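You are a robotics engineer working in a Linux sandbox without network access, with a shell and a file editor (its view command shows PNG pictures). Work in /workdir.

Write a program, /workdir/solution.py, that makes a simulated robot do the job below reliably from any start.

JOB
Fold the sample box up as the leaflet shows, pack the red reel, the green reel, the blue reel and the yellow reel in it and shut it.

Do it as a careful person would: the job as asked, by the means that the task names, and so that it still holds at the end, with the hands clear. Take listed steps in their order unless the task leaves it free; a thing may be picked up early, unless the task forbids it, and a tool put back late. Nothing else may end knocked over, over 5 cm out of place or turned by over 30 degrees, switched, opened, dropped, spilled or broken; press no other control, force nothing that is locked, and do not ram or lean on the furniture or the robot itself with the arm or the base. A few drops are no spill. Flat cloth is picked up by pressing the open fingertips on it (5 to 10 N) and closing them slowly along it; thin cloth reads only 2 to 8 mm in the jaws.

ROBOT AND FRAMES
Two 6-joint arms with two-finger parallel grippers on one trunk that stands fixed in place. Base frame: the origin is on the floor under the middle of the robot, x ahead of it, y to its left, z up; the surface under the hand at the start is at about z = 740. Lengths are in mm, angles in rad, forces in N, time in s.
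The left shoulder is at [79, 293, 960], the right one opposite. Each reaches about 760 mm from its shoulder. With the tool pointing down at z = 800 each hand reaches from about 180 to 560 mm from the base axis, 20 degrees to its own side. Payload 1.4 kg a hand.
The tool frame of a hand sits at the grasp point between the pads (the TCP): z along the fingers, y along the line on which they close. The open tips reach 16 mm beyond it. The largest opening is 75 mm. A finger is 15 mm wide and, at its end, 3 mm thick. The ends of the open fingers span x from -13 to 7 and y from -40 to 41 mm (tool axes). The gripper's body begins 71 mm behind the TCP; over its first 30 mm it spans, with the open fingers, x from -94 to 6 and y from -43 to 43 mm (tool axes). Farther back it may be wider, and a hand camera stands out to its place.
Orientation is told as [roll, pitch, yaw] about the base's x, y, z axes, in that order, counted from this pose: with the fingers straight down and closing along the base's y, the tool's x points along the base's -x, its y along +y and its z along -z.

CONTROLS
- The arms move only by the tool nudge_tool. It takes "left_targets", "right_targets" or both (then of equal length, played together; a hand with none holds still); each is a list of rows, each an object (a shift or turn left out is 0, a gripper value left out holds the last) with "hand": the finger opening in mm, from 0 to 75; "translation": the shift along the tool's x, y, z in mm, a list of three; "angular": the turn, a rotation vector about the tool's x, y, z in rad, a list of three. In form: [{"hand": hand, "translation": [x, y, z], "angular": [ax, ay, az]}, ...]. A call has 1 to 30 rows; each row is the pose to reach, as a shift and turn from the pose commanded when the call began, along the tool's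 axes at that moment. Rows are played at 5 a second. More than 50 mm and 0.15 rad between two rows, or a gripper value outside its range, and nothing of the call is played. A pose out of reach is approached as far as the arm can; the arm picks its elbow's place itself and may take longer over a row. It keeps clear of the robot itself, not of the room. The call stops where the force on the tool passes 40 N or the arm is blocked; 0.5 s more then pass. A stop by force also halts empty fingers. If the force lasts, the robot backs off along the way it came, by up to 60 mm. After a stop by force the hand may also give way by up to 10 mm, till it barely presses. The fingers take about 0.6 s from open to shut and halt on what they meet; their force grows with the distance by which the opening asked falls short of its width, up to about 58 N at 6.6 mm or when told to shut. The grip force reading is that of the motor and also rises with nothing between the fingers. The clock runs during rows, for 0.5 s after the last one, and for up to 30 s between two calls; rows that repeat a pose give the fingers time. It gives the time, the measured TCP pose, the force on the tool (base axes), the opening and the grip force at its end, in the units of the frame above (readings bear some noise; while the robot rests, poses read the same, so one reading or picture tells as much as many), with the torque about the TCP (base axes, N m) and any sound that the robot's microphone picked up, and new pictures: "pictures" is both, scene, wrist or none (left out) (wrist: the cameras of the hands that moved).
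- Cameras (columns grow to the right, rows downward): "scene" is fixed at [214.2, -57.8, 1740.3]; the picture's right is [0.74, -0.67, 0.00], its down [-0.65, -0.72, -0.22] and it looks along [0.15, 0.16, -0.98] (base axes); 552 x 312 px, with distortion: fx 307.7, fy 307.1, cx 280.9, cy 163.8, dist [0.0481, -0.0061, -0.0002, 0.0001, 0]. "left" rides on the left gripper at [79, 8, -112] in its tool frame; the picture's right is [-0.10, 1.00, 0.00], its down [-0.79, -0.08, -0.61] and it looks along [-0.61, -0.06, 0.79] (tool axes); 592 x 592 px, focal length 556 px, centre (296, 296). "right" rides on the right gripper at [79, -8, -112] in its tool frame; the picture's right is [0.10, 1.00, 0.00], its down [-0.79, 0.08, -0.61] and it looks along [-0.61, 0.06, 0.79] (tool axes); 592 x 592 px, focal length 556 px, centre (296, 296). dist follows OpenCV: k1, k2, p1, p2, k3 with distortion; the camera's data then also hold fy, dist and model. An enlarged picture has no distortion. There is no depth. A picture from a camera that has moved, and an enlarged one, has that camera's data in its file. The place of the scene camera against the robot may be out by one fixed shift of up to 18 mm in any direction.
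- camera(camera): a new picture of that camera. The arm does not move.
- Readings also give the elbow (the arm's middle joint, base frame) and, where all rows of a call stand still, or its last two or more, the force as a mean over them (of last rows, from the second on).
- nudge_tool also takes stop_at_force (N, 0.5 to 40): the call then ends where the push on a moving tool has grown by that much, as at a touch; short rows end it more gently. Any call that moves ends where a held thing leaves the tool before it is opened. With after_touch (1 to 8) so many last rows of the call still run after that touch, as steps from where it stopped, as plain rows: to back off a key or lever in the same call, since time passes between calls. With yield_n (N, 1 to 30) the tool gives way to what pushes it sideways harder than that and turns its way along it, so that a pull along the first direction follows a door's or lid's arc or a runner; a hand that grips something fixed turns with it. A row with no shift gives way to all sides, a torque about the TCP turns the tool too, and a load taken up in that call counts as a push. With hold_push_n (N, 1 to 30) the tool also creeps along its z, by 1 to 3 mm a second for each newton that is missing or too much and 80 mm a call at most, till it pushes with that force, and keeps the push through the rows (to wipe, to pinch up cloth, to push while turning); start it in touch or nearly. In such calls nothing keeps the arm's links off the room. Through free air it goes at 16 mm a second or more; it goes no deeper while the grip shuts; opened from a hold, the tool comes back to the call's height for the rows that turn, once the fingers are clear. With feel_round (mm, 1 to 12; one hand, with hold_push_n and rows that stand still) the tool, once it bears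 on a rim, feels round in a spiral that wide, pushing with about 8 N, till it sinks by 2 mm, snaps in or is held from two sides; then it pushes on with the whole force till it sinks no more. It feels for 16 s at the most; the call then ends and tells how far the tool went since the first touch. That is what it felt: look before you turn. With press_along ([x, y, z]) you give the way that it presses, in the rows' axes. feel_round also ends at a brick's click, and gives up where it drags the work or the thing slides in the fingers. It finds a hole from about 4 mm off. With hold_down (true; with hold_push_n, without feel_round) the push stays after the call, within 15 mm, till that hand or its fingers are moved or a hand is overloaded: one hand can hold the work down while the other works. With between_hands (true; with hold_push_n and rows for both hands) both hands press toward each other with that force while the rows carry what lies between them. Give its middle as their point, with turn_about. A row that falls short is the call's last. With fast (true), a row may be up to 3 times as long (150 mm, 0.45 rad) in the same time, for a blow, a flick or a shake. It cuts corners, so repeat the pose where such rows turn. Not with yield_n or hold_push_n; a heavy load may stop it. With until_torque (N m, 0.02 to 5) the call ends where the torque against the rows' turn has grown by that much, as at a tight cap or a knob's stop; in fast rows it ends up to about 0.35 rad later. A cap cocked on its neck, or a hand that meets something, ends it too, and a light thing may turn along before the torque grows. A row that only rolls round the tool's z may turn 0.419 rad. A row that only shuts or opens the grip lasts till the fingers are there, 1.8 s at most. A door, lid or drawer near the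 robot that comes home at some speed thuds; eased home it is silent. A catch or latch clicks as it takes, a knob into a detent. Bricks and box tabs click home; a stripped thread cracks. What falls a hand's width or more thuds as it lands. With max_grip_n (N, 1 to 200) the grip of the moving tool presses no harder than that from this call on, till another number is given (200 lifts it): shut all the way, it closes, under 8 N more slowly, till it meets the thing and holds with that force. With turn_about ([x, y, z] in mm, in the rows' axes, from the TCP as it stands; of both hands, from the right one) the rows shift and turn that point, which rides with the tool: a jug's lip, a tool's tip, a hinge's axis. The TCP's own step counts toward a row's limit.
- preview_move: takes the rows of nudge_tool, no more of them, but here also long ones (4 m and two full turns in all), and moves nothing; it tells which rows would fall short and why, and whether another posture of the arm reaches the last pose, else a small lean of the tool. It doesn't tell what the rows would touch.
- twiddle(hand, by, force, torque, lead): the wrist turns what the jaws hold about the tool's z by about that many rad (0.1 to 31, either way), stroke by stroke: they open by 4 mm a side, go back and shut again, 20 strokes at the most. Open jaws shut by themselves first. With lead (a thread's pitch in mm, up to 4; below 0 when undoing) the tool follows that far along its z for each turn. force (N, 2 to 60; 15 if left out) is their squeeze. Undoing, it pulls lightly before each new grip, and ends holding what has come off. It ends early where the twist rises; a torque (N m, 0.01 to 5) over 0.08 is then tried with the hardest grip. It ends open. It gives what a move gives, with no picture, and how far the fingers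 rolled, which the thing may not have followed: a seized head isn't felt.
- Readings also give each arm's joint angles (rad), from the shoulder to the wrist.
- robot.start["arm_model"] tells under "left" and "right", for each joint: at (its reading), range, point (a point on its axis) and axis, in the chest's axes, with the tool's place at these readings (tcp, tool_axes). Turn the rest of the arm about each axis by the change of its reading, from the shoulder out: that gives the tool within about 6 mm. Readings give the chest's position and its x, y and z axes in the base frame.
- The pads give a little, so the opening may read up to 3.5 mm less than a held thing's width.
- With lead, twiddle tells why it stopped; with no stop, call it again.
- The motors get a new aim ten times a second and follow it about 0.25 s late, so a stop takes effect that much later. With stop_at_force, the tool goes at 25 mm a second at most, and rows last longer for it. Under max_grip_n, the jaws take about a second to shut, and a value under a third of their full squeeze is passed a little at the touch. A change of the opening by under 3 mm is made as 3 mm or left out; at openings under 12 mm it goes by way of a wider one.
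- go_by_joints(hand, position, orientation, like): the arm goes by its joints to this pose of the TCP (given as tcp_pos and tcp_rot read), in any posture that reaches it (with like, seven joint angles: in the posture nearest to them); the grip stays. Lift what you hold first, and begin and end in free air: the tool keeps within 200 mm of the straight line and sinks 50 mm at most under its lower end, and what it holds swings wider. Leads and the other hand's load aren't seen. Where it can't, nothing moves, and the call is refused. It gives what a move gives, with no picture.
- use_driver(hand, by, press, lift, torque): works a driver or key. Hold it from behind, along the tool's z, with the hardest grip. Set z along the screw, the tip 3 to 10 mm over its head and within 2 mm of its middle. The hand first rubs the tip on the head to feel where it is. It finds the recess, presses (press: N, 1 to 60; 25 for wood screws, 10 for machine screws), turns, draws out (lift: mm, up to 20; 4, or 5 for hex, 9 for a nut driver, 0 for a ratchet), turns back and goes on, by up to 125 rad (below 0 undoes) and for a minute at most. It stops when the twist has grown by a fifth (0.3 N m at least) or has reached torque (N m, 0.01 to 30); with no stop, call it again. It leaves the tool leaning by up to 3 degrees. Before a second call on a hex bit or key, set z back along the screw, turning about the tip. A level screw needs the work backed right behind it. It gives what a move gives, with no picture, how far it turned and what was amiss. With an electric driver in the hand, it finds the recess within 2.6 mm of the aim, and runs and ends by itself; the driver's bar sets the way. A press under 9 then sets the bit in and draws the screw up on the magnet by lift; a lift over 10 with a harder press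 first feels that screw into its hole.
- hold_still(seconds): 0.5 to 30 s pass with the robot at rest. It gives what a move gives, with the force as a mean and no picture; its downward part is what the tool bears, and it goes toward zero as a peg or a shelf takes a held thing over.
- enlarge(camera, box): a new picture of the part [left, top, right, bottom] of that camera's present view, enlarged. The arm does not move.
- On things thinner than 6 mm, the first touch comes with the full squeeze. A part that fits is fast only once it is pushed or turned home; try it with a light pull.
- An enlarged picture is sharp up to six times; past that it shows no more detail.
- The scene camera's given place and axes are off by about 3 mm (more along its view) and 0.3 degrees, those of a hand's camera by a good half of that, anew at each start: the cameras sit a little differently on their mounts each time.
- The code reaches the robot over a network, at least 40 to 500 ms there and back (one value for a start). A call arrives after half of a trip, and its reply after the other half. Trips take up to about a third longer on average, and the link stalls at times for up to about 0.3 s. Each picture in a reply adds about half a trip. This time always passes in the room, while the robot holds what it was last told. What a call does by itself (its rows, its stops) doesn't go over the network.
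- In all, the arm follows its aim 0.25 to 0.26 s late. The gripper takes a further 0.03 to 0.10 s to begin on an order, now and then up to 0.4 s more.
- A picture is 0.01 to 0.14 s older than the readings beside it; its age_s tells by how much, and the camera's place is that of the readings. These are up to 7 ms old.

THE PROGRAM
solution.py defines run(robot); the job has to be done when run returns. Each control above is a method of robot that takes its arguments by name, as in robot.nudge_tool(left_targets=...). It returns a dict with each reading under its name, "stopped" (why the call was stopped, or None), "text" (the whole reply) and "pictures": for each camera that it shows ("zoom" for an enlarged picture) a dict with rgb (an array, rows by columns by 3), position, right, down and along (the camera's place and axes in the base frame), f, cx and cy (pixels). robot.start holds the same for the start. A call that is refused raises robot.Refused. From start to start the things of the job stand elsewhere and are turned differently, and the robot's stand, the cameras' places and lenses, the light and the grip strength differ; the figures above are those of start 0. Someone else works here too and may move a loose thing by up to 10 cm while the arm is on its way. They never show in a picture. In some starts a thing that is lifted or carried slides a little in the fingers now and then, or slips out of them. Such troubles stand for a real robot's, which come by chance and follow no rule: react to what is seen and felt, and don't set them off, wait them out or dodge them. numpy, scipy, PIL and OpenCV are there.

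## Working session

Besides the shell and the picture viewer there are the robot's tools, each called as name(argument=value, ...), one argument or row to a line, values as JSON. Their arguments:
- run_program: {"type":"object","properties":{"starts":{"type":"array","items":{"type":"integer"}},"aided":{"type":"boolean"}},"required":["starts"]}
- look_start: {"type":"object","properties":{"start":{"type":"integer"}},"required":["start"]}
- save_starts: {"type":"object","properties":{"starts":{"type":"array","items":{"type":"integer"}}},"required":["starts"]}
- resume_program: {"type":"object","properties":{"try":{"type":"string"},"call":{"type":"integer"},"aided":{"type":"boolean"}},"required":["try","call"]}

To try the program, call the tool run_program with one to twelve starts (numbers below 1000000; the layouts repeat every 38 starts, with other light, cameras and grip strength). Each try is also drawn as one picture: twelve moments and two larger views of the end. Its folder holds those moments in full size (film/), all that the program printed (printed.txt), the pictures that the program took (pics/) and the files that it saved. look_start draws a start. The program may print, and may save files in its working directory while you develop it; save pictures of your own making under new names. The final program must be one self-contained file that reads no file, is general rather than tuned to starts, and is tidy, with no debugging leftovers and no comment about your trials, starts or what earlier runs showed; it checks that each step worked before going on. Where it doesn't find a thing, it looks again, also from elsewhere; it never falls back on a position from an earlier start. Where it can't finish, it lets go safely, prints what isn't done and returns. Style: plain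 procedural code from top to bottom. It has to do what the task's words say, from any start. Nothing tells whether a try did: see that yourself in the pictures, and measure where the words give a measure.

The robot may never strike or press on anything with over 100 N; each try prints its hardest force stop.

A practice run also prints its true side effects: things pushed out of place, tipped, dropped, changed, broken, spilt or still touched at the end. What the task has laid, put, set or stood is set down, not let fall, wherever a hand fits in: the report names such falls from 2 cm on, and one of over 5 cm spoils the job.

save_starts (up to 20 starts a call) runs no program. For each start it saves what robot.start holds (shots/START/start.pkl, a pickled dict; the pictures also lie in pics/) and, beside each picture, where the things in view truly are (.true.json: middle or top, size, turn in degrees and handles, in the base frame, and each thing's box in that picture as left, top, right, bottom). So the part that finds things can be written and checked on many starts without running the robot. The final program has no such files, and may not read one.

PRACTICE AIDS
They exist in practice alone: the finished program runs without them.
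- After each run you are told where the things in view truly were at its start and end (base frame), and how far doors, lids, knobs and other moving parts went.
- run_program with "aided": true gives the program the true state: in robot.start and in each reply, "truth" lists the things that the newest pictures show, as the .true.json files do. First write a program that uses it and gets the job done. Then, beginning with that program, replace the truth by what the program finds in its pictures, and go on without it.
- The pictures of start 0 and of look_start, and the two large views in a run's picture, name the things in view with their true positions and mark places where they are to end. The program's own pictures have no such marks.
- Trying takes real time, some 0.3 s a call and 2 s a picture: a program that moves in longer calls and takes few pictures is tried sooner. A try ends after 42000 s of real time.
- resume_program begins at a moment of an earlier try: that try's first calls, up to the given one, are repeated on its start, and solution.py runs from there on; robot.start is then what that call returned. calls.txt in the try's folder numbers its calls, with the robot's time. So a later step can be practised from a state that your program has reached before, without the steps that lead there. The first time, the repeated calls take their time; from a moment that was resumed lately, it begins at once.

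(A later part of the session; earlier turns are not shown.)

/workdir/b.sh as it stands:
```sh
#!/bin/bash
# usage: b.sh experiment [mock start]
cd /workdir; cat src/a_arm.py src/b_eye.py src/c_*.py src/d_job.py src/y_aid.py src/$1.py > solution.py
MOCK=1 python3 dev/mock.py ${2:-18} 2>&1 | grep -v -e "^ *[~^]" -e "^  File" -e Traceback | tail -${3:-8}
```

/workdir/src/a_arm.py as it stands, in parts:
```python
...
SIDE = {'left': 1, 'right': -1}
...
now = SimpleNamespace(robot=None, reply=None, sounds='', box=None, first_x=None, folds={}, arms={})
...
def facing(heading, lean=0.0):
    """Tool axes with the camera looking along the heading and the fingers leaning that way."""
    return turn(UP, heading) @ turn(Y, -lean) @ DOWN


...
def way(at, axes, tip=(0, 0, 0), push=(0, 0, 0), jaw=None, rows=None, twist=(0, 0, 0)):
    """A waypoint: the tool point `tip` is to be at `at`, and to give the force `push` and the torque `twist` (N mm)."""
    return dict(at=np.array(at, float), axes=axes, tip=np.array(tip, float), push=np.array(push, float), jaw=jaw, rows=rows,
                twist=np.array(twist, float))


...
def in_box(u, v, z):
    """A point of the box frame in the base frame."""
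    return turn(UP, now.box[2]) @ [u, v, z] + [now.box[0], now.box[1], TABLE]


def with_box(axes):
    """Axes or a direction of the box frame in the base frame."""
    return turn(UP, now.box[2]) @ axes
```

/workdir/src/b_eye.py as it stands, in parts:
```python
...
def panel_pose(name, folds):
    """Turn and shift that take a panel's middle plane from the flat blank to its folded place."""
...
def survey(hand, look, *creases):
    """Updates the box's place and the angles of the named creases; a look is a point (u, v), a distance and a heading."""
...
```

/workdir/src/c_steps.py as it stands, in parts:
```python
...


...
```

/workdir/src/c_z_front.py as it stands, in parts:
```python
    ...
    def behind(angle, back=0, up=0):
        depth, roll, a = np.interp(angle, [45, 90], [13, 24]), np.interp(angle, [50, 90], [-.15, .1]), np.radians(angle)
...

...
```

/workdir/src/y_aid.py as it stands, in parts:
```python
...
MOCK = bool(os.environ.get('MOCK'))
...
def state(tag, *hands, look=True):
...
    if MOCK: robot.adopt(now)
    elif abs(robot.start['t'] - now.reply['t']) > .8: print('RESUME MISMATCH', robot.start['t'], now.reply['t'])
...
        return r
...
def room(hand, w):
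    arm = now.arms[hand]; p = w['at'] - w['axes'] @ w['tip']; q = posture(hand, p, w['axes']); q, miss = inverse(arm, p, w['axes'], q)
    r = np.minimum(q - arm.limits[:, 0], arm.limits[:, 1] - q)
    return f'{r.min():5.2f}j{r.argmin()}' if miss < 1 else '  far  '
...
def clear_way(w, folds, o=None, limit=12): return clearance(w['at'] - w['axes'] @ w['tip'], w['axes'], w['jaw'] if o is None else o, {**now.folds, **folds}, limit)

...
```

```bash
b=b.replace('''def nudged(pose, change):''','''# ---------------------------------------------------------------- calibration

BOX_SPREAD = np.array([15, 15, .05])
# Where a left hand's camera studies the blank from: u, v, z, heading, lean and sideways roll.
STUDY = [(-10, 30, 120, 0, 0, 0), (0, 130, 110, -1.5, 0, 0), (120, 110, 80, -1.5, .2, 0), (60, -20, 70, 0, .2, -.55),
         (10, 90, 70, -.3, .1, .45), (20, -30, 110, .7, .1, 0), (30, 120, 100, -2.2, .1, 0)]


def nudged(pose, change):''').replace("hand_order","hands")
open('src/b_eye.py','w').write(b)
E
cat > src/c_steps.py <<'E'


# ---------------------------------------------------------------- holding and moving the box

TIP = (4, 0, 16)


def on_panel(name, folds, at, fingers, spine, tip=(0, 0, 16), push=(0, 0, 0), jaw=None):
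    """A waypoint told in the flat blank's axes and carried along by a folded panel.

    The fingers point along `fingers`, and their straight backs look as nearly as they can along `spine`.
    """
    R, shift = panel_pose(name, {**now.folds, **folds})
    z = np.array(fingers) / np.linalg.norm(fingers)
    y = np.cross(z, spine) / np.linalg.norm(np.cross(z, spine))
    return way(in_box(*(R @ at + shift)), with_box(R @ np.column_stack([np.cross(y, z), y, z])), tip, with_box(R @ push), jaw)


def hold_down(hand, u, v, push=14, jaw=40, lean=.5):
    """Presses the box on the table with two open fingertips, leaning away from the other hand."""
    w = way(in_box(u, v, 2), with_box(facing(-1.4 * SIDE[hand], lean)), TIP, jaw=jaw)
    move(**{hand: travel(hand, raised(w, 58), 840)})
    move(step=12, **{hand: [w, dict(w, push=-UP * push)]})


def on_side(angle, u, h=14, jaw=0, lean=0):
    """The left hand's fingers on both faces of the left side wall, their tips h above its crease."""
    return on_panel('left side', {'left side': angle}, (u, 81.5 + h, 0), (np.sin(lean), -np.cos(lean), 0), -X, jaw=jaw)


def take_side(u, h=14, lean=0):
    angle = now.folds['left side']
    move(left=travel('left', on_side(angle, u, 75, 30, lean)))
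    move(step=15, left=on_side(angle, u, h, 30, lean))
    if not 1 < grip('left', on_side(angle, u, h, 0, lean), 200) < 7:
        raise Trouble('the side wall is not between the fingers')


def let_side_go(u):
    angle = (now.folds['left side'] + 90) / 2
    move(left=[on_side(90, u), on_side(angle, u, 14, 30), on_side(angle, u, 75, 30)])


def shift_box(goal):
    """Slides the box to a place by its left side wall."""
    take_side(-20)
    move(step=10, left=on_side(90, -20))
    now.box = np.array(goal, float)
    move(step=10, settle=2, left=on_side(90, -20))
    let_side_go(-20)


def slide_blank(hand, goal):
    """Slides the blank to a place under two fingertips that press on its floor."""
    def at(z, push=(0, 0, 0)):
        return way(in_box(10, 0, z), with_box(facing(0, .3)), TIP, push, 75)

    shift = np.r_[(goal - now.box)[:2], 0]
    twist = UP * np.clip((goal[2] - now.box[2]) * 2000, -150, 150)
    drag = shift / max(np.linalg.norm(shift), 30) * 4 - UP * 12
    move(**{hand: travel(hand, at(30), 850)})
    move(step=8, **{hand: [at(2), at(2, -UP * 12), dict(at(2, drag), twist=twist)]})
    now.box = np.array(goal, float)
    move(step=8, **{hand: dict(at(2, drag), twist=twist, rows=10)})
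    work(hand, [at(2)] * 3, down=12)
    move(**{hand: stay(hand, (0, 0, 0))})
    lift_off(hand)


def is_at(place):
    """Whether the box lies straight ahead, between the nearest and the farthest x of a place."""
    return place[0] <= now.box[0] <= place[2] and abs(now.box[1]) < 22 and abs(now.box[2]) < .06


def get_ready(hand, place, look, *creases):
    """Surveys the box and brings it to a place (nearest, best and farthest x) unless it is there."""
    for _ in range(5):
        view = survey(hand, look, *creases)
        if is_at(place):
            return view
        if now.folds.get('left side', 0) < 60:
            slide_blank(hand, (place[1], 0, 0))
        else:
            park(*{hand} - {'left'})
            shift_box((place[1], 0, 0))
            park(*{'left'} - {hand})
    raise Trouble('the box does not stay in its place')


MIDDLE = (325, 350, 378)


def lay_out():
    """Finds the blank, calibrates the arms on it and slides it to the middle."""
    park(*HANDS)
    locate()
    now.first_x = now.first_x or now.box[0]
    if not is_at(MIDDLE):
        hand = 'left' if now.box[1] > 0 else 'right'
        calibrate([hand])
        get_ready(hand, MIDDLE, (-20, 30 * SIDE[hand], 135, 0))
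        park(hand)
    calibrate(HANDS)


# ---------------------------------------------------------------- side walls, wings and tuck

def flap(name, hand, hinge, inward, length, heading, leans, rolls=(-.15, -.48)):
    """A flap and how a hand gets at it: a point of its crease, the way in from there, and the leans to break and to fold it."""
    inward = np.array([*inward, 0.0])
    return SimpleNamespace(name=name, hand=hand, hinge=np.array([*hinge, CARD]), inward=inward, length=length, rolls=rolls,
                           axes=[facing(heading, lean) for lean in leans], sense=np.sign(facing(heading)[:, 1] @ inward))


def astride(f, finger, across, z, roll, gap, push=0, jaw=None, rows=None):
    """The open hand astride a crease, with its inner (1) or outer (-1) fingertip or their middle (0)
    so far inside the crease and over the card, rolled inwards."""
    return way(in_box(*(f.hinge + f.inward * across + UP * z)), with_box(turn(np.cross(UP, f.inward), roll) @ f.axes[0]),
               (4, finger * f.sense * (gap / 2 + 1.5), 16), -UP * push, gap if jaw is None else jaw, rows)


def break_crease(f):
    """One fingertip holds the blank down while the other takes the flap by its edge and lifts it."""
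    hand, out, push = f.hand, -f.length - 8, 27
    move(options=dict(max_grip_n=15), **{hand: astride(f, -1, out, 10, -.05, 74)})
    move(step=6, **{hand: [astride(f, -1, out, -CARD - .5, -.05, 74), astride(f, -1, out, -CARD, -.05, 74, 3),
                           astride(f, 0, out + 38.5, -1.4, -.026, 74, 14)]})
    now.arms[hand].goal['jaw'] = 0
    move(**{hand: astride(f, 0, out + 42, -1.4, -.026, 74, push, 0, 4)})
    inside, ways = opening(hand) + 1.5 - f.length, []
    for angle in np.radians(np.arange(0, 51, 2.5)):
        y, z = inside + f.length * np.cos(angle), f.length * np.sin(angle) - 1.4
        roll = np.arctan2(z, y) + .01
        ways.append(astride(f, 1, inside, 0, roll, np.hypot(y, z) - 1.5, push, 0, 1))
    move(**{hand: ways})
    gap = now.arms[hand].goal['jaw'] = opening(hand)
    move(**{hand: [astride(f, 1, inside, 0, roll, gap, rows=3), astride(f, 1, inside, 8, roll, 75), astride(f, 0, -10, 60, 0, 74)]})


def sweep(f, upto):
    """The outer finger's pad takes the raised flap by its edge and carries it over, then its tip presses it down."""
    hand, holder, start, gap = f.hand, OTHER[f.hand], now.folds[f.name], 32

    def pad(across, z, roll):
        axes = with_box(turn(np.cross(UP, f.inward), roll) @ f.axes[1])
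        return way(in_box(*(f.hinge + f.inward * across + UP * (z - CARD / 2))), axes, (4, -f.sense * gap / 2, 16), jaw=gap)

    def on_arc(degrees):
        a, roll = np.radians(degrees), np.interp(degrees, [70, 135], f.rolls)
        out, normal = np.array([-np.cos(a), np.sin(a)]), np.array([np.sin(a), np.cos(a)])
        depth = np.interp(degrees, [50, 85], [min(f.length * np.sin(np.radians(start)) - 4, 12), 11])
        along = out if a > np.pi / 2 + roll else np.array([np.sin(roll), np.cos(roll)])
        return pad(*(out * f.length - normal * CARD / 2 - along * depth), roll)

    first, inward = on_arc(start), with_box(f.inward)
    outside = dict(first, at=first['at'] - inward * 9)
    move(step=12, **{hand: [raised(outside, 40), outside, first, dict(first, push=inward * 2)]})
    work(hand, [on_arc(a) for a in np.arange(start + 3, 70, 6)], holder, 8, least=inward * 2)
    work(hand, [on_arc(a) for a in np.r_[np.arange(max(start + 3, 72), upto, 6), upto, upto]], holder, 8)
    ease_off(hand, [on_arc(a) for a in np.arange(upto, 55, -8)] + [pad(-f.length * .6, f.length + 25, f.rolls[0])], holder)


def raise_flap(f, place, look, hold, uptos, least):
    """Breaks a flap's crease and folds it so far over that it springs back to no less than an angle."""
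    hand, other, uptos = f.hand, OTHER[f.hand], list(uptos)
    for _ in range(6):
        get_ready(hand, place, look, f.name)
        if now.folds[f.name] >= least or not uptos:
            break
        move(**{hand: travel(hand, astride(f, 0, -10, 70, 0, 74), 840)})
        if now.folds[f.name] < 13:
            break_crease(f)
        else:
            hold_down(other, *hold)
            sweep(f, uptos.pop(0))
            lift_off(other)
            park(other)
    park(hand)
    if now.folds[f.name] < least:
        raise Trouble(f'the {f.name} does not stay up')


def raise_side(hand):
    s = SIDE[hand]
    f = flap(hand + ' side', hand, (22, 81.5 * s), (0, -s), 46.6, 0, (.2, .2))
    raise_flap(f, MIDDLE, (-20, 55 * s, 135, 0), (12, -48 * s), (138, 142), 68)


def raise_tuck():
    f = flap('tuck', 'left', (250.7, 40), (-1, 0), 39.5, -np.pi / 2, (.65, .65), (-.1, -.1))
    raise_flap(f, (235, 262, 272), (225, 50, 110, -np.pi / 2), (150, -50, 14, 40, .7), (135, 145), 58)


def raise_wing(hand):
    s = SIDE[hand]
    f = flap(hand + ' wing', hand, (190, 76.9 * s), (0, -s), 39, 0, (.45, .2))
    raise_flap(f, (235, 262, 290), (160, 80 * s, 90, 0), (175, -38 * s), (170, 178), 87)


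# ---------------------------------------------------------------- the ears

def ear(hand, end):
    """The name of an ear; end is -1 in front and 1 behind."""
    return f"{hand} {'front' if end < 0 else 'back'} ear"


def break_ear(hand, end):
    """Pinches an ear and turns it about its crease."""
    s, name = SIDE[hand], ear(hand, end)
    upto, radius = (66, 46) if end < 0 else (60, 41)

    def at(angle, jaw, h=26):
        return on_panel(name, {name: angle}, (end * (68.2 + radius), s * (81.5 + h), 0), (0, -s, 0), -X, jaw=jaw)

    first = now.folds[name]
    while upto > 45 and not in_reach(hand, at(upto, 0)):
        upto -= 2
    move(**{hand: travel(hand, at(first, 36, 75))})
    move(step=15, **{hand: at(first, 36)})
    grip(hand, at(first, 0), 16)
    move(**{hand: [at(a, 0) for a in np.linspace(first, upto, int((upto - first) / 6))]})
    rest = upto * .53
    move(**{hand: [at(a, 0) for a in np.linspace(upto, rest + 15, 6)] + [at(rest + 5, 30), at(rest, 30, 80)]})
    now.folds[name] = upto * .47


def squeeze_ear(hand, end, upto):
    """One finger backs the side wall while the other sweeps the ear round towards it."""
    s, name, radius = SIDE[hand], ear(hand, end), 38
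    edge, farthest = (7, 30) if end > 0 else (-19, 20)

    def at(angle, force=0, h=26, clear=0):
        a = np.radians(angle)
        inner = np.sin(a) * min(radius, farthest / max(np.cos(a), .1)) - np.interp(angle, [50, 90, 120], [10, 0, -1.5])
        gap = max(inner + 2 + clear, 15 if angle < 90 else 0)
        beyond = min(radius * np.cos(a), farthest) + 1.5 * np.sin(a)
        point = end * (68.2 + beyond), s * (81.5 + h), inner + np.interp(angle, [90, 130], [0, 4])
        push = force * np.array([-end * np.sin(a) ** .5, 0, max(0, np.cos(a))])
        return on_panel(hand + ' side', {}, point, (0, -s, 0), -X, (edge, -s * gap / 2, 16), push, gap)

    start, rest = now.folds[name] - 18, .59 * upto - 7
    move(**{hand: travel(hand, at(start, 0, 75, 10))})
    move(step=15, **{hand: [at(start, 0, 26, 10)] + [at(a, 1.3, 26, np.interp(a, [110, 135], [10, 0]))
                                                     for a in np.linspace(start, min(upto, 165), 20)]})
    if upto > 165:
        grip(hand, at(175), 12)
    move(**{hand: [at(a) for a in np.linspace(upto - 4, rest - 16, 24)] + [at(rest - 19, 0, 80, 6)]})
    now.folds[name] = rest


def fold_ears(hand):
    """Folds a side's ears in.  The right front one is left short, so that it springs against the front wall."""
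    s, other = SIDE[hand], OTHER[hand]
    goals = {-1: (172, 75) if hand == 'left' else (128, 48), 1: (172, 80)}
    for attempt in range(4):
        get_ready(hand, MIDDLE, (-45, 55 * s, 160, 0), hand + ' side', ear(hand, -1), ear(hand, 1))
        ends = [end for end, (_, least) in goals.items() if now.folds[ear(hand, end)] < least]
        if not ends or attempt == 3:
            break
        park(hand)
        hold_down(other, -5, -52 * s, 12)
        for end in ends:
            if now.folds[ear(hand, end)] < 18:
                break_ear(hand, end)
            squeeze_ear(hand, end, goals[end][0])
        lift_off(other)
        park(other)
    park(hand)
    if ends:
        raise Trouble(f'the {ear(hand, ends[0])} does not stay in')
E
cat > src/c_z_front.py <<'E'


# ---------------------------------------------------------------- the front wall

AHEAD = (368, 376, 385)


def swung(w, pitch, shift, push, twist):
    """A waypoint carried along with the box, which is tipped nose down about its front crease and shifted."""
    R, centre = turn(with_box(Y), -np.radians(pitch)), in_box(-71.6, 0, 0)
    return way(centre + R @ (w['at'] - centre) + with_box(X) * shift, R @ w['axes'], w['tip'], with_box(push), w['jaw'],
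               twist=with_box(-Y) * twist)


def break_front():
    """Takes the box by a side wall and tips it on to its nose, so that the table bends the front wall up."""
    def side(angle, h=12, jaw=0, lean=-.25):
        return on_side(angle, -48, h, jaw, lean)

    def tipped(degrees, load=1):
        shift = max(nearest, np.interp(degrees, [5, 30, 56], [345, 395, 445])) - now.box[0]
        down, twist = np.interp(degrees, [0, 15, 30], [6, 6, 4]), np.interp(degrees, [0, 10, 25], [100, 500, 300])
        return swung(side(84), degrees, shift, load * np.array([1.5 * (15 < degrees < 56), 0, -down]), load * twist)

    nearest = np.clip(now.first_x - 20, AHEAD[1], 435)       # the front wall has to be over the table, as it was at first
    take_side(-48, 12, -.25)
    move(step=10, left=[side(84), tipped(0, 0)])
    move(left=[tipped(a) for a in np.linspace(0, 68, 24)])
    move(left=[tipped(a, np.interp(a, [34, 68], [0, .8])) for a in np.linspace(68, 0, 18)])
    now.box = np.array([AHEAD[1], 0, 0.0])
    move(step=10, left=[side(84), side(76), side(74, jaw=30), side(74, 75, 30, 0)])


def course(keys, step):
    """Rows of numbers a step apart along the line through the key rows, measured by their first two columns."""
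    keys = np.array(keys, float)
    length = np.r_[0, np.linalg.norm(np.diff(keys[:, :2], axis=0), axis=1).cumsum()]
    return np.column_stack([np.interp(np.linspace(0, length[-1], int(length[-1] / step) + 2), length, column) for column in keys.T])


def roll_front():
    """While the left hand holds the box, the right one stands the front wall up and wipes the inner wall over."""
    def pad(u, z, jaw=40, roll=.1):
        axes = turn(Y, roll) @ facing(np.pi / 2, np.interp(u, [-154, -84], [.3, .68]))
        return way(in_box(u, -46, z), with_box(axes), (4, jaw / 2, 16), jaw=jaw)

    def behind(angle, back=0, up=0):
        depth, roll, a = np.interp(angle, [45, 90], [13, 24]), np.interp(angle, [50, 90], [-.15, .1]), np.radians(angle)
        return pad(-73 - 102 * np.cos(a) - depth * np.tan(roll) - back, 1.4 + 102 * np.sin(a) - depth + up, 40, roll)

    rest = now.folds['front']
    wipe = [(-72, 80, 40), (-62, 79, 40), (-53, 73, 40), (-47, 63, 40), (-44, 53, 40), (-43, 44, 25), (-43, 38, 15)]
    take_side(45)
    move(step=10, left=[dict(on_side(92, 45), push=-UP * push) for push in (5, 16)])
    move(step=12, options=dict(max_grip_n=200), right=travel('right', behind(rest, 12, 50)) + [behind(rest, 12), behind(rest)])
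    work('right', [behind(angle) for angle in np.linspace(rest + 3, 90, 12)], 'left', 6)
    work('right', [pad(*row) for row in course(wipe, 3.5)], 'left')
    move(right=stay('right', -UP * 6), left=stay('left', -UP * 10))
    now.folds['left side'] = 88
    let_side_go(45)


def lock_front():
    """The left hand's far fingertip takes the inner wall over and turns it down, and a rolling pinch sets its tabs in their slots."""
    def pinch(angle, roll=.12, clear=0, up=0, push=0, shut=False):
        a = np.radians(angle)
        u, z = -66 + 35 * np.cos(a) + 1.5 * np.sin(a), 51.5 - 35 * np.sin(a) + 1.5 * np.cos(a)
        jaw = (u + 73.5) * np.cos(roll) + (50 - z) * np.sin(roll) + clear
        axes = with_box(turn(Y, roll) @ facing(-np.pi / 2, .55))
        return way(in_box(u, 42, z + up), axes, (6, jaw / 2, 16), -UP * push, 0 if shut else jaw)

    move(step=12, options=dict(max_grip_n=25), left=travel('left', pinch(22, 0, 16, 40), 860) + [pinch(22, 0, 16)])
    move(left=[pinch(a, .05, 12, push=np.interp(a, [22, 30], [0, 4])) for a in (26, 30, 34)], right=stay('right', -UP * 2))
    lift_off('right', 60)
    park('right')
    for a in np.arange(38, 84, 6):
        move(left=pinch(a, .12, np.interp(a, [34, 52], [12, 0]), push=4))
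    grip('left', pinch(90, push=4), 25)
    for roll in .2, .28, .36:
        move(left=dict(pinch(90, roll, up=-(roll - .12) * 12, push=7, shut=True), rows=3))
    move(left=[pinch(90, .12, shut=True), pinch(90, 0, 25), pinch(90, 0, 25, 70)])


def press_top():
    """Presses the rolled top of the front wall level."""
    def top(z, push=0):
        return way(in_box(-68, 0, z), with_box(facing(0, .05)), (0, 0, 16), -UP * push, 60)

    move(left=travel('left', top(70), 850))
    move(step=6, left=[top(52), top(52, 20), top(52, 20)])
    move(left=[top(52), top(80)])


LOCKED = {'front': 90, 'top': 88, 'inner': 92, 'left side': 90, 'right side': 90, 'left front ear': 90, 'right front ear': 90}
OVERVIEW = (-5, 0, 135, 0)


def close_front():
    for _ in range(3):
        get_ready('left', (325, 376, 385) if now.folds.get('front', 0) < 15 else AHEAD, (-100, 30, 150, 0), 'left side', 'front')
        if now.folds['front'] < 15:
            break_front()
            now.folds['front'] = 30
        else:
            now.sounds = ''
            roll_front()
            lock_front()
            if 'click' in now.sounds:
                now.folds.update(LOCKED)
                survey('left', OVERVIEW)
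                return press_top()
    raise Trouble('the tabs have not clicked')
E
python3 - <<'E'
import re
s=open('/workdir/src/c_zy_reels.py').read()
s=re.sub(r"\n *note\(.*","",s)
i=s.index('def reels_in_box')
s=s[:i]+'''def pack(colour):
    _, hand, place = REELS[colour]
    for attempt in range(6):
        spot = spot_reels(get_ready(hand, (345, 366, 385), OVERVIEW)).get(colour)
        if spot is not None and np.linalg.norm(spot - in_box(*place, 0)[:2]) < 11:
            return park(hand)
        if pick(hand, colour, search(hand, colour) if spot is None else spot, attempt):
            put(hand, *place)
    raise Trouble(f'the {colour} reel is not in its place')
'''
open('/workdir/src/c_zy_reels.py','w').write('\n'+s)
E
cat > src/c_zz_lid.py <<'E'


# ---------------------------------------------------------------- the lid

LID_LOOK = (125, 0, 120, 0)


def break_back():
    """Takes the lid by a wing and stands it up once, while the other hand holds the box down."""
    def wing(back, jaw=0, h=26):
        R, shift = panel_pose('left wing', {**now.folds, 'back': back})
        return way(in_box(*(R @ [175, 76.9 + h, 0] + shift)), with_box(facing(0, np.interp(back, [0, 85], [.2, 1.1]))), (-2, 0, 4), jaw=jaw)

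    start = now.folds['back']
    park('left')
    hold_down('right', -10, -24, 20, 24, .7)
    move(left=travel('left', wing(start, 40, 66), 815))
    move(step=12, left=wing(start, 40))
    grip('left', wing(start), 8)
    work('left', [wing(angle) for angle in np.arange(start + 4, 89, 4)], 'right', 5)
    ease_off('left', [wing(angle) for angle in np.arange(84, 38, -4)], 'right')
    move(left=[wing(38, 30), wing(38, 30, 85)])
    lift_off('right')
    park('right')
    now.folds['back'] = 36


def raise_lid():
    for _ in range(3):
        get_ready('left', (345, 358, 364), OVERVIEW)
        survey('left', LID_LOOK, 'back')
        if now.folds['back'] > 22:
            return park('left')
        survey('left', OVERVIEW)
        break_back()
    raise Trouble('the lid does not stay up')


def behind_lid(back, lid, clear=0, up=0, push=0):
    """The left hand's far pad behind the lid's far end."""
    R, shift = panel_pose('lid', {'back': back, 'lid': lid})
    angle = back + lid
    end = R @ [250.7, np.interp(angle, [130, 155], [30, 40]), -CARD / 2] + shift
    down = R @ [-20, 0, 0] if angle > 90 else np.array([0, 0, -np.interp(angle, [45, 80], [14, 20])])
    axes = with_box(facing(-np.pi / 2, np.interp(angle, [30, 80], [.95, .65])))
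    return way(in_box(*(end + down + [clear, 0, up])), axes, (4, 31, 16), -UP * push, 62)


def astride_front(jaw, back=0, push=0):
    """The right hand's fingers astride the front wall, leaning so that the far one makes a slide for the tuck."""
    return way(in_box(-66.5, -45, 42), with_box(turn(Y, -.52) @ facing(np.pi / 2, .68)), (6, 0, 16 + back), -UP * push, jaw)


def push_lid(angles):
    """Takes the back wall and the lid through pairs of angles."""
    for back, lid in angles:
        move(left=dict(behind_lid(back, lid), push=needed_push('left', 4)))
        if np.linalg.norm(lag('left')) > 24:
            raise Trouble('the lid has caught on something')


def swing_lid():
    """The left hand brings the lid over, while the right one holds the box and guides the tuck in."""
    back, lid = now.folds['back'], now.folds.get('lid', 0)
    move(step=12, options=dict(max_grip_n=4), right=travel('right', raised(astride_front(30), 35), 850) + [astride_front(30)])
    move(right=[dict(astride_front(17), rows=4), dict(astride_front(17, push=4.5), rows=3)])
    move(step=15, left=travel('left', behind_lid(back, lid, 14, 50), 915) + [behind_lid(back, lid, 14), behind_lid(back, lid)])
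    push_lid((angle, lid) for angle in np.arange(back + 3, 90, 3))
    push_lid((90, angle) for angle in np.r_[np.arange(lid, 77, 3), 78])
    move(step=5, right=[astride_front(17), astride_front(17, 25)])
    move(right=astride_front(17, 60))
    park('right')
    push_lid((90, angle) for angle in np.arange(80, 91, 2))
    move(left=dict(behind_lid(90, 90, push=12), rows=5))
    move(left=dict(behind_lid(90, 90, -3), rows=6))
    move(step=3, left=behind_lid(90, 90, -6, 20))
    lift_off('left', 50)


def shut_lid():
    get_ready('left', (361, 370, 385), OVERVIEW)
    place = now.box
    survey('left', LID_LOOK, 'back')
    now.box = place
    park('left')
    swing_lid()
    park('left')
E
cat > src/d_job.py <<'E'


# ---------------------------------------------------------------- the job

JOB = [('lay the blank ready', lay_out),
       ('fold the left side up', raise_side, 'left'),
       ('fold the right side up', raise_side, 'right'),
       ('fold the left ears in', fold_ears, 'left'),
       ('fold the right ears in', fold_ears, 'right'),
       ('roll the front wall over', close_front),
       ('fold the tuck up', raise_tuck),
       ('fold the left wing up', raise_wing, 'left'),
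       ('fold the right wing up', raise_wing, 'right'),
       ('crease the back wall', raise_lid),
       *[(f'pack the {colour} reel', pack, colour) for colour in REELS],
       ('shut the lid', shut_lid)]


def attempt(what, step, *arguments):
    """Does a step, letting go and starting it over after any trouble; tells whether it is done."""
    for _ in range(3):
        try:
            step(*arguments)
            return True
        except Trouble as trouble:
            print(f'Trying to {what}: {trouble}.')
        try:
            let_go()
        except Trouble as trouble:
            print(f'Letting go: {trouble}.')
    return False


def run(robot):
    set_up(robot)
    for done, task in enumerate(JOB):
        if not attempt(*task):
            print('Not done:', ', '.join(what for what, *_ in JOB[done:]) + '.')
            return
    print('The box is folded, packed and shut.')
E
python3 - <<'E'
s=open('/workdir/src/y_aid.py').read()
i=s.index('def save(name)');j=s.index('_aims = aims')
s=s[:i]+'''def save(name):
    if MOCK: return
    pickle.dump({k: v for k, v in vars(now).items() if k not in ('robot', 'shots')}, open(f'ck{now.count}.pkl', 'wb'))
def restore(robot, path):
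    vars(now).update(pickle.load(open(path if '/' in path else f'/workdir/ck/{path}.pkl', 'rb'))); now.robot = robot
    if MOCK: robot.adopt(now)
    elif abs(robot.start['t'] - now.reply['t']) > .8: print('RESUME MISMATCH', robot.start['t'], now.reply['t'])
short = lambda n: ''.join(w[0] for w in n.split()) if ' ' in n else n
def wrap(name, after=None, before=None):
    f = globals()[name]
    def g(*a, **k):
        if before: before(*a, **k)
        r = f(*a, **k)
        if after: after(r, *a, **k)
        return r
    globals()[name] = g
def boxerr():
    e = (now.box - true_box()) * [1, 1, 57.3]; return f"{now.box[0]:.0f},{now.box[1]:.0f},{now.box[2] * 57.3:.0f} err {e[0]:.1f},{e[1]:.1f},{e[2]:.1f}"
def after_survey(r, hand, look, *creases):
    t = true_folds(); print(f'  see #{now.count}', hand[0], boxerr(), ' '.join(f"{short(n)}={now.folds[n]:.0f}({t.get(n, np.nan):.0f})" for n in creases), now.sounds)
def before_step(what, *a):
    now.step = [j[0] for j in JOB].index(what); print(f'== {now.step} {what} #{now.count}'); save('')
def resume(robot, path, first=None, last=99):
    restore(robot, path)
    for task in JOB[now.step if first is None else first:last + 1]:
        if not attempt(*task): return print('FAILED')
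wrap('attempt', before=before_step)
if not MOCK:
    wrap('survey', after_survey)
    wrap('locate', lambda r: print('  locate', boxerr()))
    wrap('place_box', lambda r, *a: r or print('  no fit', now.count))
    wrap('crease_angle', lambda r, v, n, u: r is not None or print('  no angle', n, now.count))
    wrap('match_outline', lambda r, *a: r or print('  no match', now.count))
    wrap('fit_errors', lambda r, *a: setattr(now, 'misses', r))
    wrap('calibrate', lambda r, h: print('  cal', len(now.misses), round(max(now.misses), 2), boxerr()))
else:
    import sys
    def match_outline(*a): return True
    def fit_errors(*a): return [0]
    def locate(): now.box = true_box()
    study = lambda hand: shoot(hand); crease_angle = lambda v, n, u: now.folds.get(n, 0)
    def place_box(*a):
        if os.environ.get('OFF'):
            e = np.array(eval(os.environ['OFF'])); p = vars(now).get('place')
            if p and is_at(p): now.box = np.array([p[1 + int(e[0])], e[1] * 21, e[2] * .059])
        return True
    wrap('get_ready', before=lambda h, p, *a: setattr(now, 'place', p))
    wrap('break_crease', lambda r, f: now.folds.update({f.name: 22}))
    wrap('sweep', lambda r, f, upto: now.folds.update({f.name: .59 * upto - 6}))
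    wrap('lock_front', lambda r: setattr(now, 'sounds', 'click'))
    now.put = {}
    wrap('put', lambda r, hand, u, v: now.put.update({c: (u, v) for c in REELS if REELS[c][2] == (u, v)}))

'''+s[j:]
s=s.replace("needed_push = lambda hand, most, gain=.7","lag = lambda hand: np.zeros(3)\n    needed_push = lambda hand, most")
s=s.replace("return dict(zip(REELS, map(np.array, r)))","return {c: in_box(*now.put[c], 0)[:2] if c in now.put else np.array(p) for c, p in zip(REELS, r)}")
s=s.replace("        pickle.dump(now.shots, open('views.pkl', 'wb'))\n","        pickle.dump(now.shots.pop(), open(f'view{now.count}.pkl', 'wb'))\n")
s=s.replace("now.truth, count=now.count","now.truth, count=now.count, caller=[f.name for f in __import__('traceback').extract_stack()[-8:]]")
open('/workdir/src/y_aid.py','w').write(s)
E
sed -i 's#src/c_\*.py src/y_aid.py#src/c_*.py src/d_job.py src/y_aid.py#' b.sh; echo > src/e0.py; ./b.sh e0 7 60
```

```text
== 0 lay the blank ready #2
   MOCK 23 right {'platform'} -1 [287.0, -49.0, 725.0]
== 1 fold the left side up #65
== 2 fold the right side up #106
== 3 fold the left ears in #147
== 4 fold the right ears in #175
== 5 roll the front wall over #202
   MOCK 218 right {'platform'} -11 [217.0, -49.0, 792.0]
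== 6 fold the tuck up #273
   room left 273 -1 [601.  50. 740.] [ 0.12  1.36  0.4   1.24  0.82 -1.4 ]
Trying to fold the tuck up: the left hand cannot reach [601.  50. 740.].
   room left 281 -1 [601.  50. 740.] [ 0.13  1.36  0.4   1.24  0.82 -1.4 ]
Trying to fold the tuck up: the left hand cannot reach [601.  50. 740.].
   room left 289 -1 [601.  50. 740.] [ 0.13  1.36  0.4   1.24  0.82 -1.4 ]
Trying to fold the tuck up: the left hand cannot reach [601.  50. 740.].
Not done: fold the tuck up, fold the left wing up, fold the right wing up, crease the back wall, pack the red reel, pack the green reel, pack the blue reel, pack the yellow reel, shut the lid.
mock ok 297 calls
```

```bash
cd /workdir; python3 - <<'E'
s=open('src/c_steps.py').read()
s=s.replace('''    for _ in range(5):
        view = survey(hand, look, *creases)
        if is_at(place):
            return view
        if now.folds.get('left side', 0) < 60:
''','''    for _ in range(6):
        expected = is_at(place)
        view = survey(hand, look, *creases) if expected else survey(hand, OVERVIEW)
        if is_at(place):
            if expected:
                return view
        elif now.folds.get('left side', 0) < 60:
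''').replace("TIP = (4, 0, 16)\n","TIP = (4, 0, 16)\nOVERVIEW = (-5, 0, 135, 0)\n").replace("get_ready(hand, MIDDLE, (-20, 30 * SIDE[hand], 135, 0))","get_ready(hand, MIDDLE, OVERVIEW)")
s=s.replace("in_box(10, 0, z), with_box(facing(0, .3))","in_box(25, 0, z), with_box(facing(0, .15))")
open('src/c_steps.py','w').write(s)
s=open('src/c_z_front.py').read()
s=s.replace("OVERVIEW = (-5, 0, 135, 0)\n","").replace("AHEAD = (368, 376, 385)","AHEAD = (379, 385, 395)").replace("[-.15, .1]","[-.1, .1]").replace("behind(rest, 12, 50)) + [behind(rest, 12)","behind(rest, 9, 50)) + [behind(rest, 9)").replace("(325, 376, 385)","(325, 376, 395)")
open('src/c_z_front.py','w').write(s)
E
./b.sh e0 7 60 | cut -c1-150; for o in "-1,1,1" "-1,-1,-1" "1,1,-1" "1,-1,1"; do echo "OFF $o"; OFF=$o GAP=6 ./b.sh e0 7 200 | grep -v "^== " | cut -c1-110| head -12; done
```

```text
== 0 lay the blank ready #2
== 1 fold the left side up #65
== 2 fold the right side up #106
== 3 fold the left ears in #147
== 4 fold the right ears in #175
== 5 roll the front wall over #202
== 6 fold the tuck up #273
== 7 fold the left wing up #322
== 8 fold the right wing up #369
== 9 crease the back wall #416
   room left 466 0.029 [451.  96. 938.] [0.44 0.87 0.74 1.51 1.58 0.44]
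== 10 pack the red reel #467
== 11 pack the green reel #480
== 12 pack the blue reel #493
== 13 pack the yellow reel #506
== 14 shut the lid #519
   room left 531 0.032 [450.  -1. 885.] [0.62 1.17 0.39 1.5  1.64 0.61]
The box is folded, packed and shut.
mock ok 595 calls
OFF -1,1,1
The box is folded, packed and shut.
mock ok 595 calls
OFF -1,-1,-1
   MOCK 218 right {'platform'} -6 [221.0, -61.0, 792.0]
   room left 531 0.029 [445.   3. 898.] [0.62 1.1  0.46 1.51 1.62 0.56]
   MOCK 534 right {'platform'} -3 [259.0, -88.0, 769.0]
   MOCK 582 right {'platform'} -3 [263.0, -97.0, 823.0]
The box is folded, packed and shut.
mock ok 595 calls
OFF 1,1,-1
   room left 294 -1 [570.  43. 784.] [ 0.34  1.44  0.24  1.35  0.91 -1.22]
Trying to fold the tuck up: the left hand cannot reach [570.  43. 784.].
   room left 307 -1 [570.  43. 784.] [ 0.34  1.41  0.29  1.33  0.91 -1.22]
Trying to fold the tuck up: the left hand cannot reach [570.  43. 784.].
   room left 320 -1 [570.  43. 784.] [ 0.34  1.42  0.29  1.31  0.92 -1.19]
Trying to fold the tuck up: the left hand cannot reach [570.  43. 784.].
Not done: fold the tuck up, fold the left wing up, fold the right wing up, crease the back wall, pack the red 
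mock ok 328 calls
OFF 1,-1,1
   room left 321 0.029 [487. 140. 928.] [ 0.42  0.91  0.69  1.51  1.58 -0.73]
   room left 466 0.029 [459.  57. 926.] [0.51 0.96 0.6  1.51 1.61 0.55]
   room left 523 0.029 [461.  12. 899.] [0.59 1.11 0.42 1.51 1.65 0.64]
The box is folded, packed and shut.
mock ok 587 calls
```

```bash
cd /workdir; sed -i "s/abs(now.box\[1\]) < 22 and abs(now.box\[2\]) < .06/abs(now.box[1]) < 16 and abs(now.box[2]) < .042/; s/(235, 262, 272)/(230, 260, 267)/; s/(235, 262, 290)/(230, 260, 285)/" src/c_steps.py; sed -i "s/AHEAD = (379, 385, 395)/AHEAD = (381, 387, 397)/; s/(325, 376, 395)/(325, 376, 397)/" src/c_z_front.py; sed -i "s/(361, 370, 385)/(364, 372, 385)/" src/c_zz_lid.py; sed -i "s/(345, 366, 385)/(345, 372, 385)/" src/c_zy_reels.py;  sed -i "s/e\[1\] \* 21, e\[2\] \* .059/e[1] * 15.9, e[2] * .041/" src/y_aid.py; for o in "-1,-1,-1" "1,1,-1" "1,-1,-1"; do echo "OFF $o"; OFF=$o GAP=6 ./b.sh e0 7 200 | grep -v -e "^== " -e "room.* 0.0[23]" | cut -c1-110| head -7; done; for n in 14 1 13 8 3; do GAP=6 ./b.sh e0 $n 200 | grep -v -e "^== " -e "room.* 0.0[23]" | cut -c1-110| head -7; done
```

```text
OFF -1,-1,-1
   MOCK 218 right {'platform'} -3 [223.0, -59.0, 792.0]
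   MOCK 534 right {'platform'} 2 [263.0, -84.0, 769.0]
The box is folded, packed and shut.
mock ok 595 calls
OFF 1,1,-1
   room left 527 -1 [609.  39. 892.] [ 0.28  1.27  0.29  1.29  0.68 -1.21]
Trying to shut the lid: the left hand cannot reach [609.  39. 892.].
   room left 543 -1 [609.  39. 892.] [ 0.28  1.27  0.29  1.29  0.68 -1.21]
Trying to shut the lid: the left hand cannot reach [609.  39. 892.].
   room left 559 -1 [609.  39. 892.] [ 0.28  1.27  0.29  1.29  0.68 -1.21]
Trying to shut the lid: the left hand cannot reach [609.  39. 892.].
Not done: shut the lid.
OFF 1,-1,-1
   room left 294 -1 [564.  12. 784.] [ 0.4   1.4   0.33  1.25  0.93 -1.13]
Trying to fold the tuck up: the left hand cannot reach [564.  12. 784.].
   room left 307 -1 [564.  12. 784.] [ 0.4   1.44  0.25  1.27  0.93 -1.1 ]
Trying to fold the tuck up: the left hand cannot reach [564.  12. 784.].
   room left 320 -1 [564.  12. 784.] [ 0.4   1.36  0.41  1.21  0.93 -1.13]
Trying to fold the tuck up: the left hand cannot reach [564.  12. 784.].
Not done: fold the tuck up, fold the left wing up, fold the right wing up, crease the back wall, pack the red 
The box is folded, packed and shut.
mock ok 595 calls
The box is folded, packed and shut.
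mock ok 595 calls
The box is folded, packed and shut.
mock ok 595 calls
The box is folded, packed and shut.
mock ok 595 calls
The box is folded, packed and shut.
mock ok 590 calls
```

```bash
cd /workdir; sed -i "s/(230, 260, 267)/(228, 255, 262)/" src/c_steps.py; sed -i "s/(364, 372, 385)/(364, 371, 379)/; s/behind_lid(back, lid, 14, 50), 915/behind_lid(back, lid, 14, 40), 905/" src/c_zz_lid.py; sed -i "s/(345, 372, 385)/(345, 371, 385)/" src/c_zy_reels.py; for o in "1,1,-1" "1,-1,-1" "-1,1,1"; do echo "OFF $o"; OFF=$o GAP=6 ./b.sh e0 7 200 | grep -v -e "^== " -e "room.* 0.0[23]" | cut -c1-110| head -4; done
cat > src/e0.py <<'E'
if not MOCK:
    for n, hs in (('break_crease', ()), ('sweep', ()), ('break_ear', ()), ('break_front', ()), ('roll_front', ('right',)), ('lock_front', ()), ('push_lid', ('left', 'right')), ('swing_lid', ())):
        wrap(n, lambda r, *a, n=n, hs=hs: state('    ' + n, *hs))
E
./b.sh e0 3 1
```

```text
OFF 1,1,-1
   room left 535 -1 [606.  38. 882.] [ 0.28  1.28  0.28  1.27  0.68 -1.19]
Trying to shut the lid: the left hand cannot reach [606.  38. 882.].
   room left 551 -1 [606.  38. 882.] [ 0.28  1.28  0.28  1.27  0.68 -1.19]
Trying to shut the lid: the left hand cannot reach [606.  38. 882.].
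OFF 1,-1,-1
   room left 294 -1 [559.  12. 784.] [ 0.4   1.49  0.14  1.34  0.93 -1.12]
Trying to fold the tuck up: the left hand cannot reach [559.  12. 784.].
   room left 307 -1 [559.  12. 784.] [ 0.4   1.49  0.14  1.34  0.93 -1.12]
Trying to fold the tuck up: the left hand cannot reach [559.  12. 784.].
OFF -1,1,1
The box is folded, packed and shut.
mock ok 603 calls
mock ok 590 calls
```

```bash
cd /workdir; cat > src/e6.py <<'E'
def run(robot):
    restore(robot, 'packed7'); now.box = np.array([379, -5, -.02]); now.folds.update({'tuck': 70})
    for back in 28, 36:
        for v, lean in (30, .95), (30, 1.1), (45, .95), (45, 1.1), (55, .95), (55, 1.1):
            R, shift = panel_pose('lid', {'back': back, 'lid': 0}); end = R @ [250.7, v, -1.4] + shift; out = []
            for hd in -1.57, -1.4, -1.25:
                w = [way(in_box(*(end + [c, 0, up - 14])), with_box(facing(hd, lean)), (4, 31, 16), jaw=62) for c, up in ((12, 30), (12, 0), (0, 0))]
                out += [room('left', w[0]), room('left', w[1]), clear_way(w[2], {'back': back, 'lid': 0}, 62, 5)]
            print(back, v, lean, *[str(o).replace("'", '').replace('left ', '') for o in out])
E
./b.sh e6 7 14
```

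```text
28 30 0.95   far    0.31j2 {lid: 0@[7,31,-12], tuck: -1@[7,31,-16], wing: 0@[7,-31,-34]}  0.71j4  0.72j4 {lid: -1@[1,31,-4], tuck: -1@[-7,31,2]}  0.82j4  0.82j4 {lid: -1@[7,33,-10], tuck: -1@[7,40,-18]}
28 30 1.1  0.48j4  0.48j4 {lid: 0@[1,31,-8], tuck: -1@[0,31,-12], wing: -1@[7,-31,-32]}  0.59j4  0.59j4 {lid: -1@[7,31,-18], tuck: -1@[-25,31,-36], wing: 1@[7,-31,-42]}  0.71j4  0.71j4 {lid: -1@[-6,31,4], tuck: -1@[-11,31,4]}
28 45 0.95   far    0.39j2 {lid: 0@[7,31,-12], tuck: -1@[1,31,-8], wing: -1@[7,-31,-18]}  0.70j4  0.70j4 {lid: -1@[1,31,-4], tuck: -1@[-7,31,2], wing: 1@[7,-31,-28]}  0.80j4  0.80j4 {lid: -1@[7,33,-10], tuck: -1@[-7,31,2]}
28 45 1.1  0.47j4  0.47j4 {lid: 0@[1,31,-8], tuck: -1@[-7,31,2], wing: -1@[7,-31,-16]}  0.57j4  0.57j4 {lid: -1@[1,31,-8], tuck: -1@[-15,31,-14], wing: -1@[7,-34,-28]}  0.69j4  0.69j4 {lid: -1@[-6,31,4], tuck: -1@[-11,31,4], wing: 2@[7,-31,-36]}
28 55 0.95  0.22j2  0.42j2 {lid: 0@[1,31,-4], tuck: -1@[-9,31,6], wing: -1@[7,-34,-6]}  0.69j4  0.69j4 {lid: -1@[1,31,-4], tuck: -1@[-7,31,2], wing: -1@[7,-38,-20]}  0.79j4  0.79j4 {lid: -1@[7,31,-8], tuck: -1@[-7,31,2], wing: 2@[7,-31,-28]}
28 55 1.1  0.46j4  0.46j4 {lid: 0@[1,31,-8], tuck: -1@[-7,31,2], wing: -1@[1,-31,-8]}  0.56j4  0.56j4 {lid: -1@[1,31,-8], tuck: -1@[-9,31,6], wing: -1@[-1,-31,-20]}  0.68j4  0.68j4 {lid: -1@[-6,31,4], tuck: -1@[-11,31,4], wing: -1@[7,-31,-28]}
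36 30 0.95  0.47j2  0.61j2 {lid: 0@[7,31,-12], tuck: -0@[7,31,-16]}  0.72j4  0.72j4 {lid: -1@[1,31,-4], tuck: -1@[-3,31,-30]}  0.82j4  0.82j4 {lid: -1@[2,31,-2], tuck: -1@[-8,31,0]}
36 30 1.1  0.48j4  0.48j4 {lid: 0@[1,31,-8], tuck: -0@[-12,31,12], wing: -0@[7,-31,-30]}  0.59j4  0.59j4 {lid: -1@[7,31,-16], tuck: -1@[-9,31,-18]}  0.72j4  0.72j4 {lid: -1@[7,35,-16], tuck: -1@[-22,31,-30]}
36 45 0.95  0.47j3  0.59j3 {lid: 0@[7,31,-12], tuck: -0@[1,31,-8], wing: -1@[7,-31,-18]}  0.70j4  0.70j4 {lid: -1@[1,31,-4], tuck: -1@[-5,31,-6]}  0.81j4  0.81j4 {lid: -1@[2,31,-2], tuck: -1@[-8,31,0]}
36 45 1.1  0.47j4  0.47j4 {lid: 0@[1,31,-8], tuck: -0@[-12,31,12], wing: -1@[7,-39,-14]}  0.57j4  0.57j4 {lid: -1@[7,31,-16], tuck: -1@[-8,31,0], wing: 1@[7,-31,-24]}  0.69j4  0.70j4 {lid: -1@[7,35,-16], tuck: -1@[-9,31,6]}
36 55 0.95  0.45j3  0.57j3 {lid: 0@[1,31,-4], tuck: -0@[-9,31,6], wing: -1@[7,-31,-6]}  0.69j4  0.70j4 {lid: -1@[1,31,-4], tuck: -1@[-7,31,2], wing: 1@[7,-31,-16]}  0.79j4  0.79j4 {lid: -1@[2,31,-2], tuck: -1@[-8,31,0]}
36 55 1.1  0.47j4  0.47j4 {lid: 0@[1,31,-8], tuck: -0@[-12,31,12], wing: -1@[7,-36,-4]}  0.56j4  0.56j4 {lid: -1@[1,31,-8], tuck: -1@[-8,31,0], wing: -1@[7,-33,-16]}  0.68j4  0.68j4 {lid: -1@[-6,31,4], tuck: -1@[-9,31,6], wing: 3@[7,-31,-24]}
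mock ok 0 calls
```

```bash
cd /workdir; sed -i "s/axes = with_box(facing(-np.pi \/ 2, np.interp(angle, \[30, 80\], \[.95, .65\])))/axes = with_box(facing(np.interp(angle, [30, 60], [-1.45, -np.pi \/ 2]), np.interp(angle, [30, 80], [.95, .65])))/" src/c_zz_lid.py; sed -i "s/abs(now.box\[1\]) < 16 and abs(now.box\[2\]) < .042/abs(now.box[1]) < 15 and abs(now.box[1] + 250 * now.box[2]) < 14 and abs(now.box[2]) < .045/" src/c_steps.py;  OFF="1,0.5,-1" GAP=6 ./b.sh e0 7 200 | grep -v -e "^== " -e "room.* 0.0[23]" | cut -c1-110| head -4; ./b.sh e0 3 1
```

```text
The box is folded, packed and shut.
mock ok 595 calls
mock ok 590 calls
```

run_program(
  starts=[3],
  aided=true,
)

```text
start 3: the program ran to its end; ended at 505 s after 264 calls; force stops 0; side effects: none; picture: runs/098_start3/film.png
truly, at the start (base frame, mm): sample box middle [421.0, 24.0, 741.0], turned -106.0 degrees; reel middle [497.0, 382.0, 754.0], turned -3.0 degrees; sample box inside top [423.0, 24.0, 743.0], turned -106.0 degrees; reel middle [502.0, 472.0, 754.0], turned -3.0 degrees; reel middle [479.0, -225.0, 754.0], turned -111.0 degrees; reel middle [563.0, -257.0, 754.0], turned -111.0 degrees; sample box right front ear middle [298.0, -50.0, 741.0], turned to -0.0 degrees (shut 90.0, open 0.0); sample box right side middle [392.0, -77.0, 741.0], turned to -0.0 degrees (shut 90.0, open 0.0); sample box left front ear middle [357.0, 153.0, 741.0], turned to -0.0 degrees (shut 90.0, open 0.0); sample box front wall middle [329.0, 51.0, 741.0], turned to -0.0 degrees (shut 90.0, open 0.0); sample box right back ear middle [483.0, -104.0, 741.0], turned to 0.0 degrees (shut 90.0, open 0.0); sample box wall top middle [303.0, 59.0, 741.0], turned to -0.0 degrees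 (shut 90.0, open 0.0); sample box inner wall middle [277.0, 66.0, 741.0], turned to 0.0 degrees (shut 90.0, open 0.0); sample box left side middle [451.0, 126.0, 741.0], turned to -0.0 degrees (shut 90.0, open 0.0); sample box back wall middle [513.0, -3.0, 741.0], turned to -0.0 degrees (shut 90.0, open 0.0); second sample tray middle [521.0, -241.0, 746.0], turned -111.0 degrees
truly, at the end (base frame, mm): sample box middle [345.0, 6.0, 742.0], turned -97.0 degrees; reel middle [497.0, 382.0, 754.0], turned -3.0 degrees; sample box inside top [347.0, 6.0, 743.0], turned -97.0 degrees; reel middle [502.0, 472.0, 754.0], turned -3.0 degrees; reel middle [479.0, -225.0, 754.0], turned -111.0 degrees; reel middle [563.0, -257.0, 754.0], turned -111.0 degrees; sample box left front ear middle [261.0, 123.0, 742.0], turned to 0.0 degrees (shut 90.0, open 0.0); sample box right front ear middle [235.0, -86.0, 742.0], turned to 0.0 degrees (shut 90.0, open 0.0); sample box right side middle [332.0, -99.0, 742.0], turned to 0.0 degrees (shut 90.0, open 0.0); sample box left side middle [358.0, 111.0, 742.0], turned to 0.0 degrees (shut 90.0, open 0.0); sample box right back ear middle [426.0, -110.0, 742.0], turned to 0.2 degrees (shut 90.0, open 0.0); second sample tray middle [521.0, -241.0, 746.0], turned -111.0 degrees; sample box inner wall middle [196.0, 25.0, 742.0], turned to -0.0 degrees (shut 90.0, open 0.0); sample box wall top middle [223.0, 22.0, 742.0], turned to -0.0 degrees (shut 90.0, open 0.0); sample box front wall middle [250.0, 18.0, 742.0], turned to 0.0 degrees (shut 90.0, open 0.0); first sample tray middle [500.0, 427.0, 746.0], turned -3.0 degrees
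truly, parts that move: sample box right front ear turns from 90 (shut) to 0 (open) degrees: -0 at the start, -0 to -0 on the way, 0 at the end; sample box right side turns from 90 (shut) to 0 (open) degrees: -0 at the start, -0 to -0 on the way, 0 at the end; sample box left front ear turns from 90 (shut) to 0 (open) degrees: -0 at the start, -0 to -0 on the way, 0 at the end; sample box front wall turns from 90 (shut) to 0 (open) degrees: -0 at the start, -0 to -0 on the way, 0 at the end; sample box right back ear turns from 90 (shut) to 0 (open) degrees: 0 at the start, 0 to 0.2 on the way, 0.2 at the end; sample box wall top turns from 90 (shut) to 0 (open) degrees: -0 at the start, -0 to -0 on the way, -0 at the end; sample box inner wall turns from 90 (shut) to 0 (open) degrees: 0 at the start, 0 to 0 on the way, -0 at the end; sample box left side turns from 90 (shut) to 0 (open) degrees: -0 at the start, -0 to -0 on the way, 0 at the end
== 0 lay the blank ready #2
  locate 418,35,-17 err -3.5,11.0,-0.5
  cal 5 0.49 433,22,-16 err 12.3,-1.7,-0.4
  see #18 l 433,22,-16 err 12.1,-1.8,-0.2  
  see #28 l 361,6,-7 err 11.9,-0.9,-0.5  
  no fit 38
  see #40 l 360,5,-8 err 10.9,-2.3,-0.6  
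  see #50 l 360,5,-8 err 11.8,-0.6,-0.6  
  see #60 l 360,5,-8 err 11.7,-0.8,-0.5  
  see #70 l 360,5,-8 err 11.6,-1.0,-0.7  
Trying to lay the blank ready: the box does not stay in its place.
  locate 345,18,-8 err -3.0,11.5,-0.5
  cal 7 0.6 361,4,-8 err 13.1,-2.5,-0.7
  see #107 l 361,3,-7 err 13.2,-3.2,-0.4  
  see #117 l 361,3,-8 err 12.5,-3.0,-0.7  
  see #127 l 360,3,-8 err 13.1,-3.3,-0.6  
  see #137 l 360,3,-8 err 13.2,-3.3,-0.6  
  see #147 l 360,3,-8 err 12.9,-3.4,-0.5  
  see #157 l 360,2,-7 err 13.2,-3.8,-0.4  
Trying to lay the blank ready: the box does not stay in its place.
  locate 342,18,-8 err -4.5,11.5,-0.5
  cal 7 0.65 360,3,-8 err 12.8,-3.0,-0.7
  see #194 l 360,1,-8 err 13.5,-4.8,-0.6  
  see #204 l 359,1,-8 err 12.2,-4.6,-0.7  
  no fit 214
  see #216 l 360,2,-8 err 13.2,-4.2,-0.5  
  see #226 l 359,2,-8 err 12.4,-3.3,-0.6  
  no fit 236
  see #238 l 359,3,-8 err 13.7,-3.2,-0.6  
  see #248 l 358,2,-8 err 12.8,-4.0,-0.7  
Trying to lay the blank ready: the box does not stay in its place.
Not done: lay the blank ready, fold the left side up, fold the right side up, fold the left ears in, fold the right ears in, roll the front wall over, fold the tuck up, fold the left wing up, fold the right wing up, crease the back wall, pack the red reel, pack the green reel, pack the blue reel, pack the yellow reel, shut the lid.
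```

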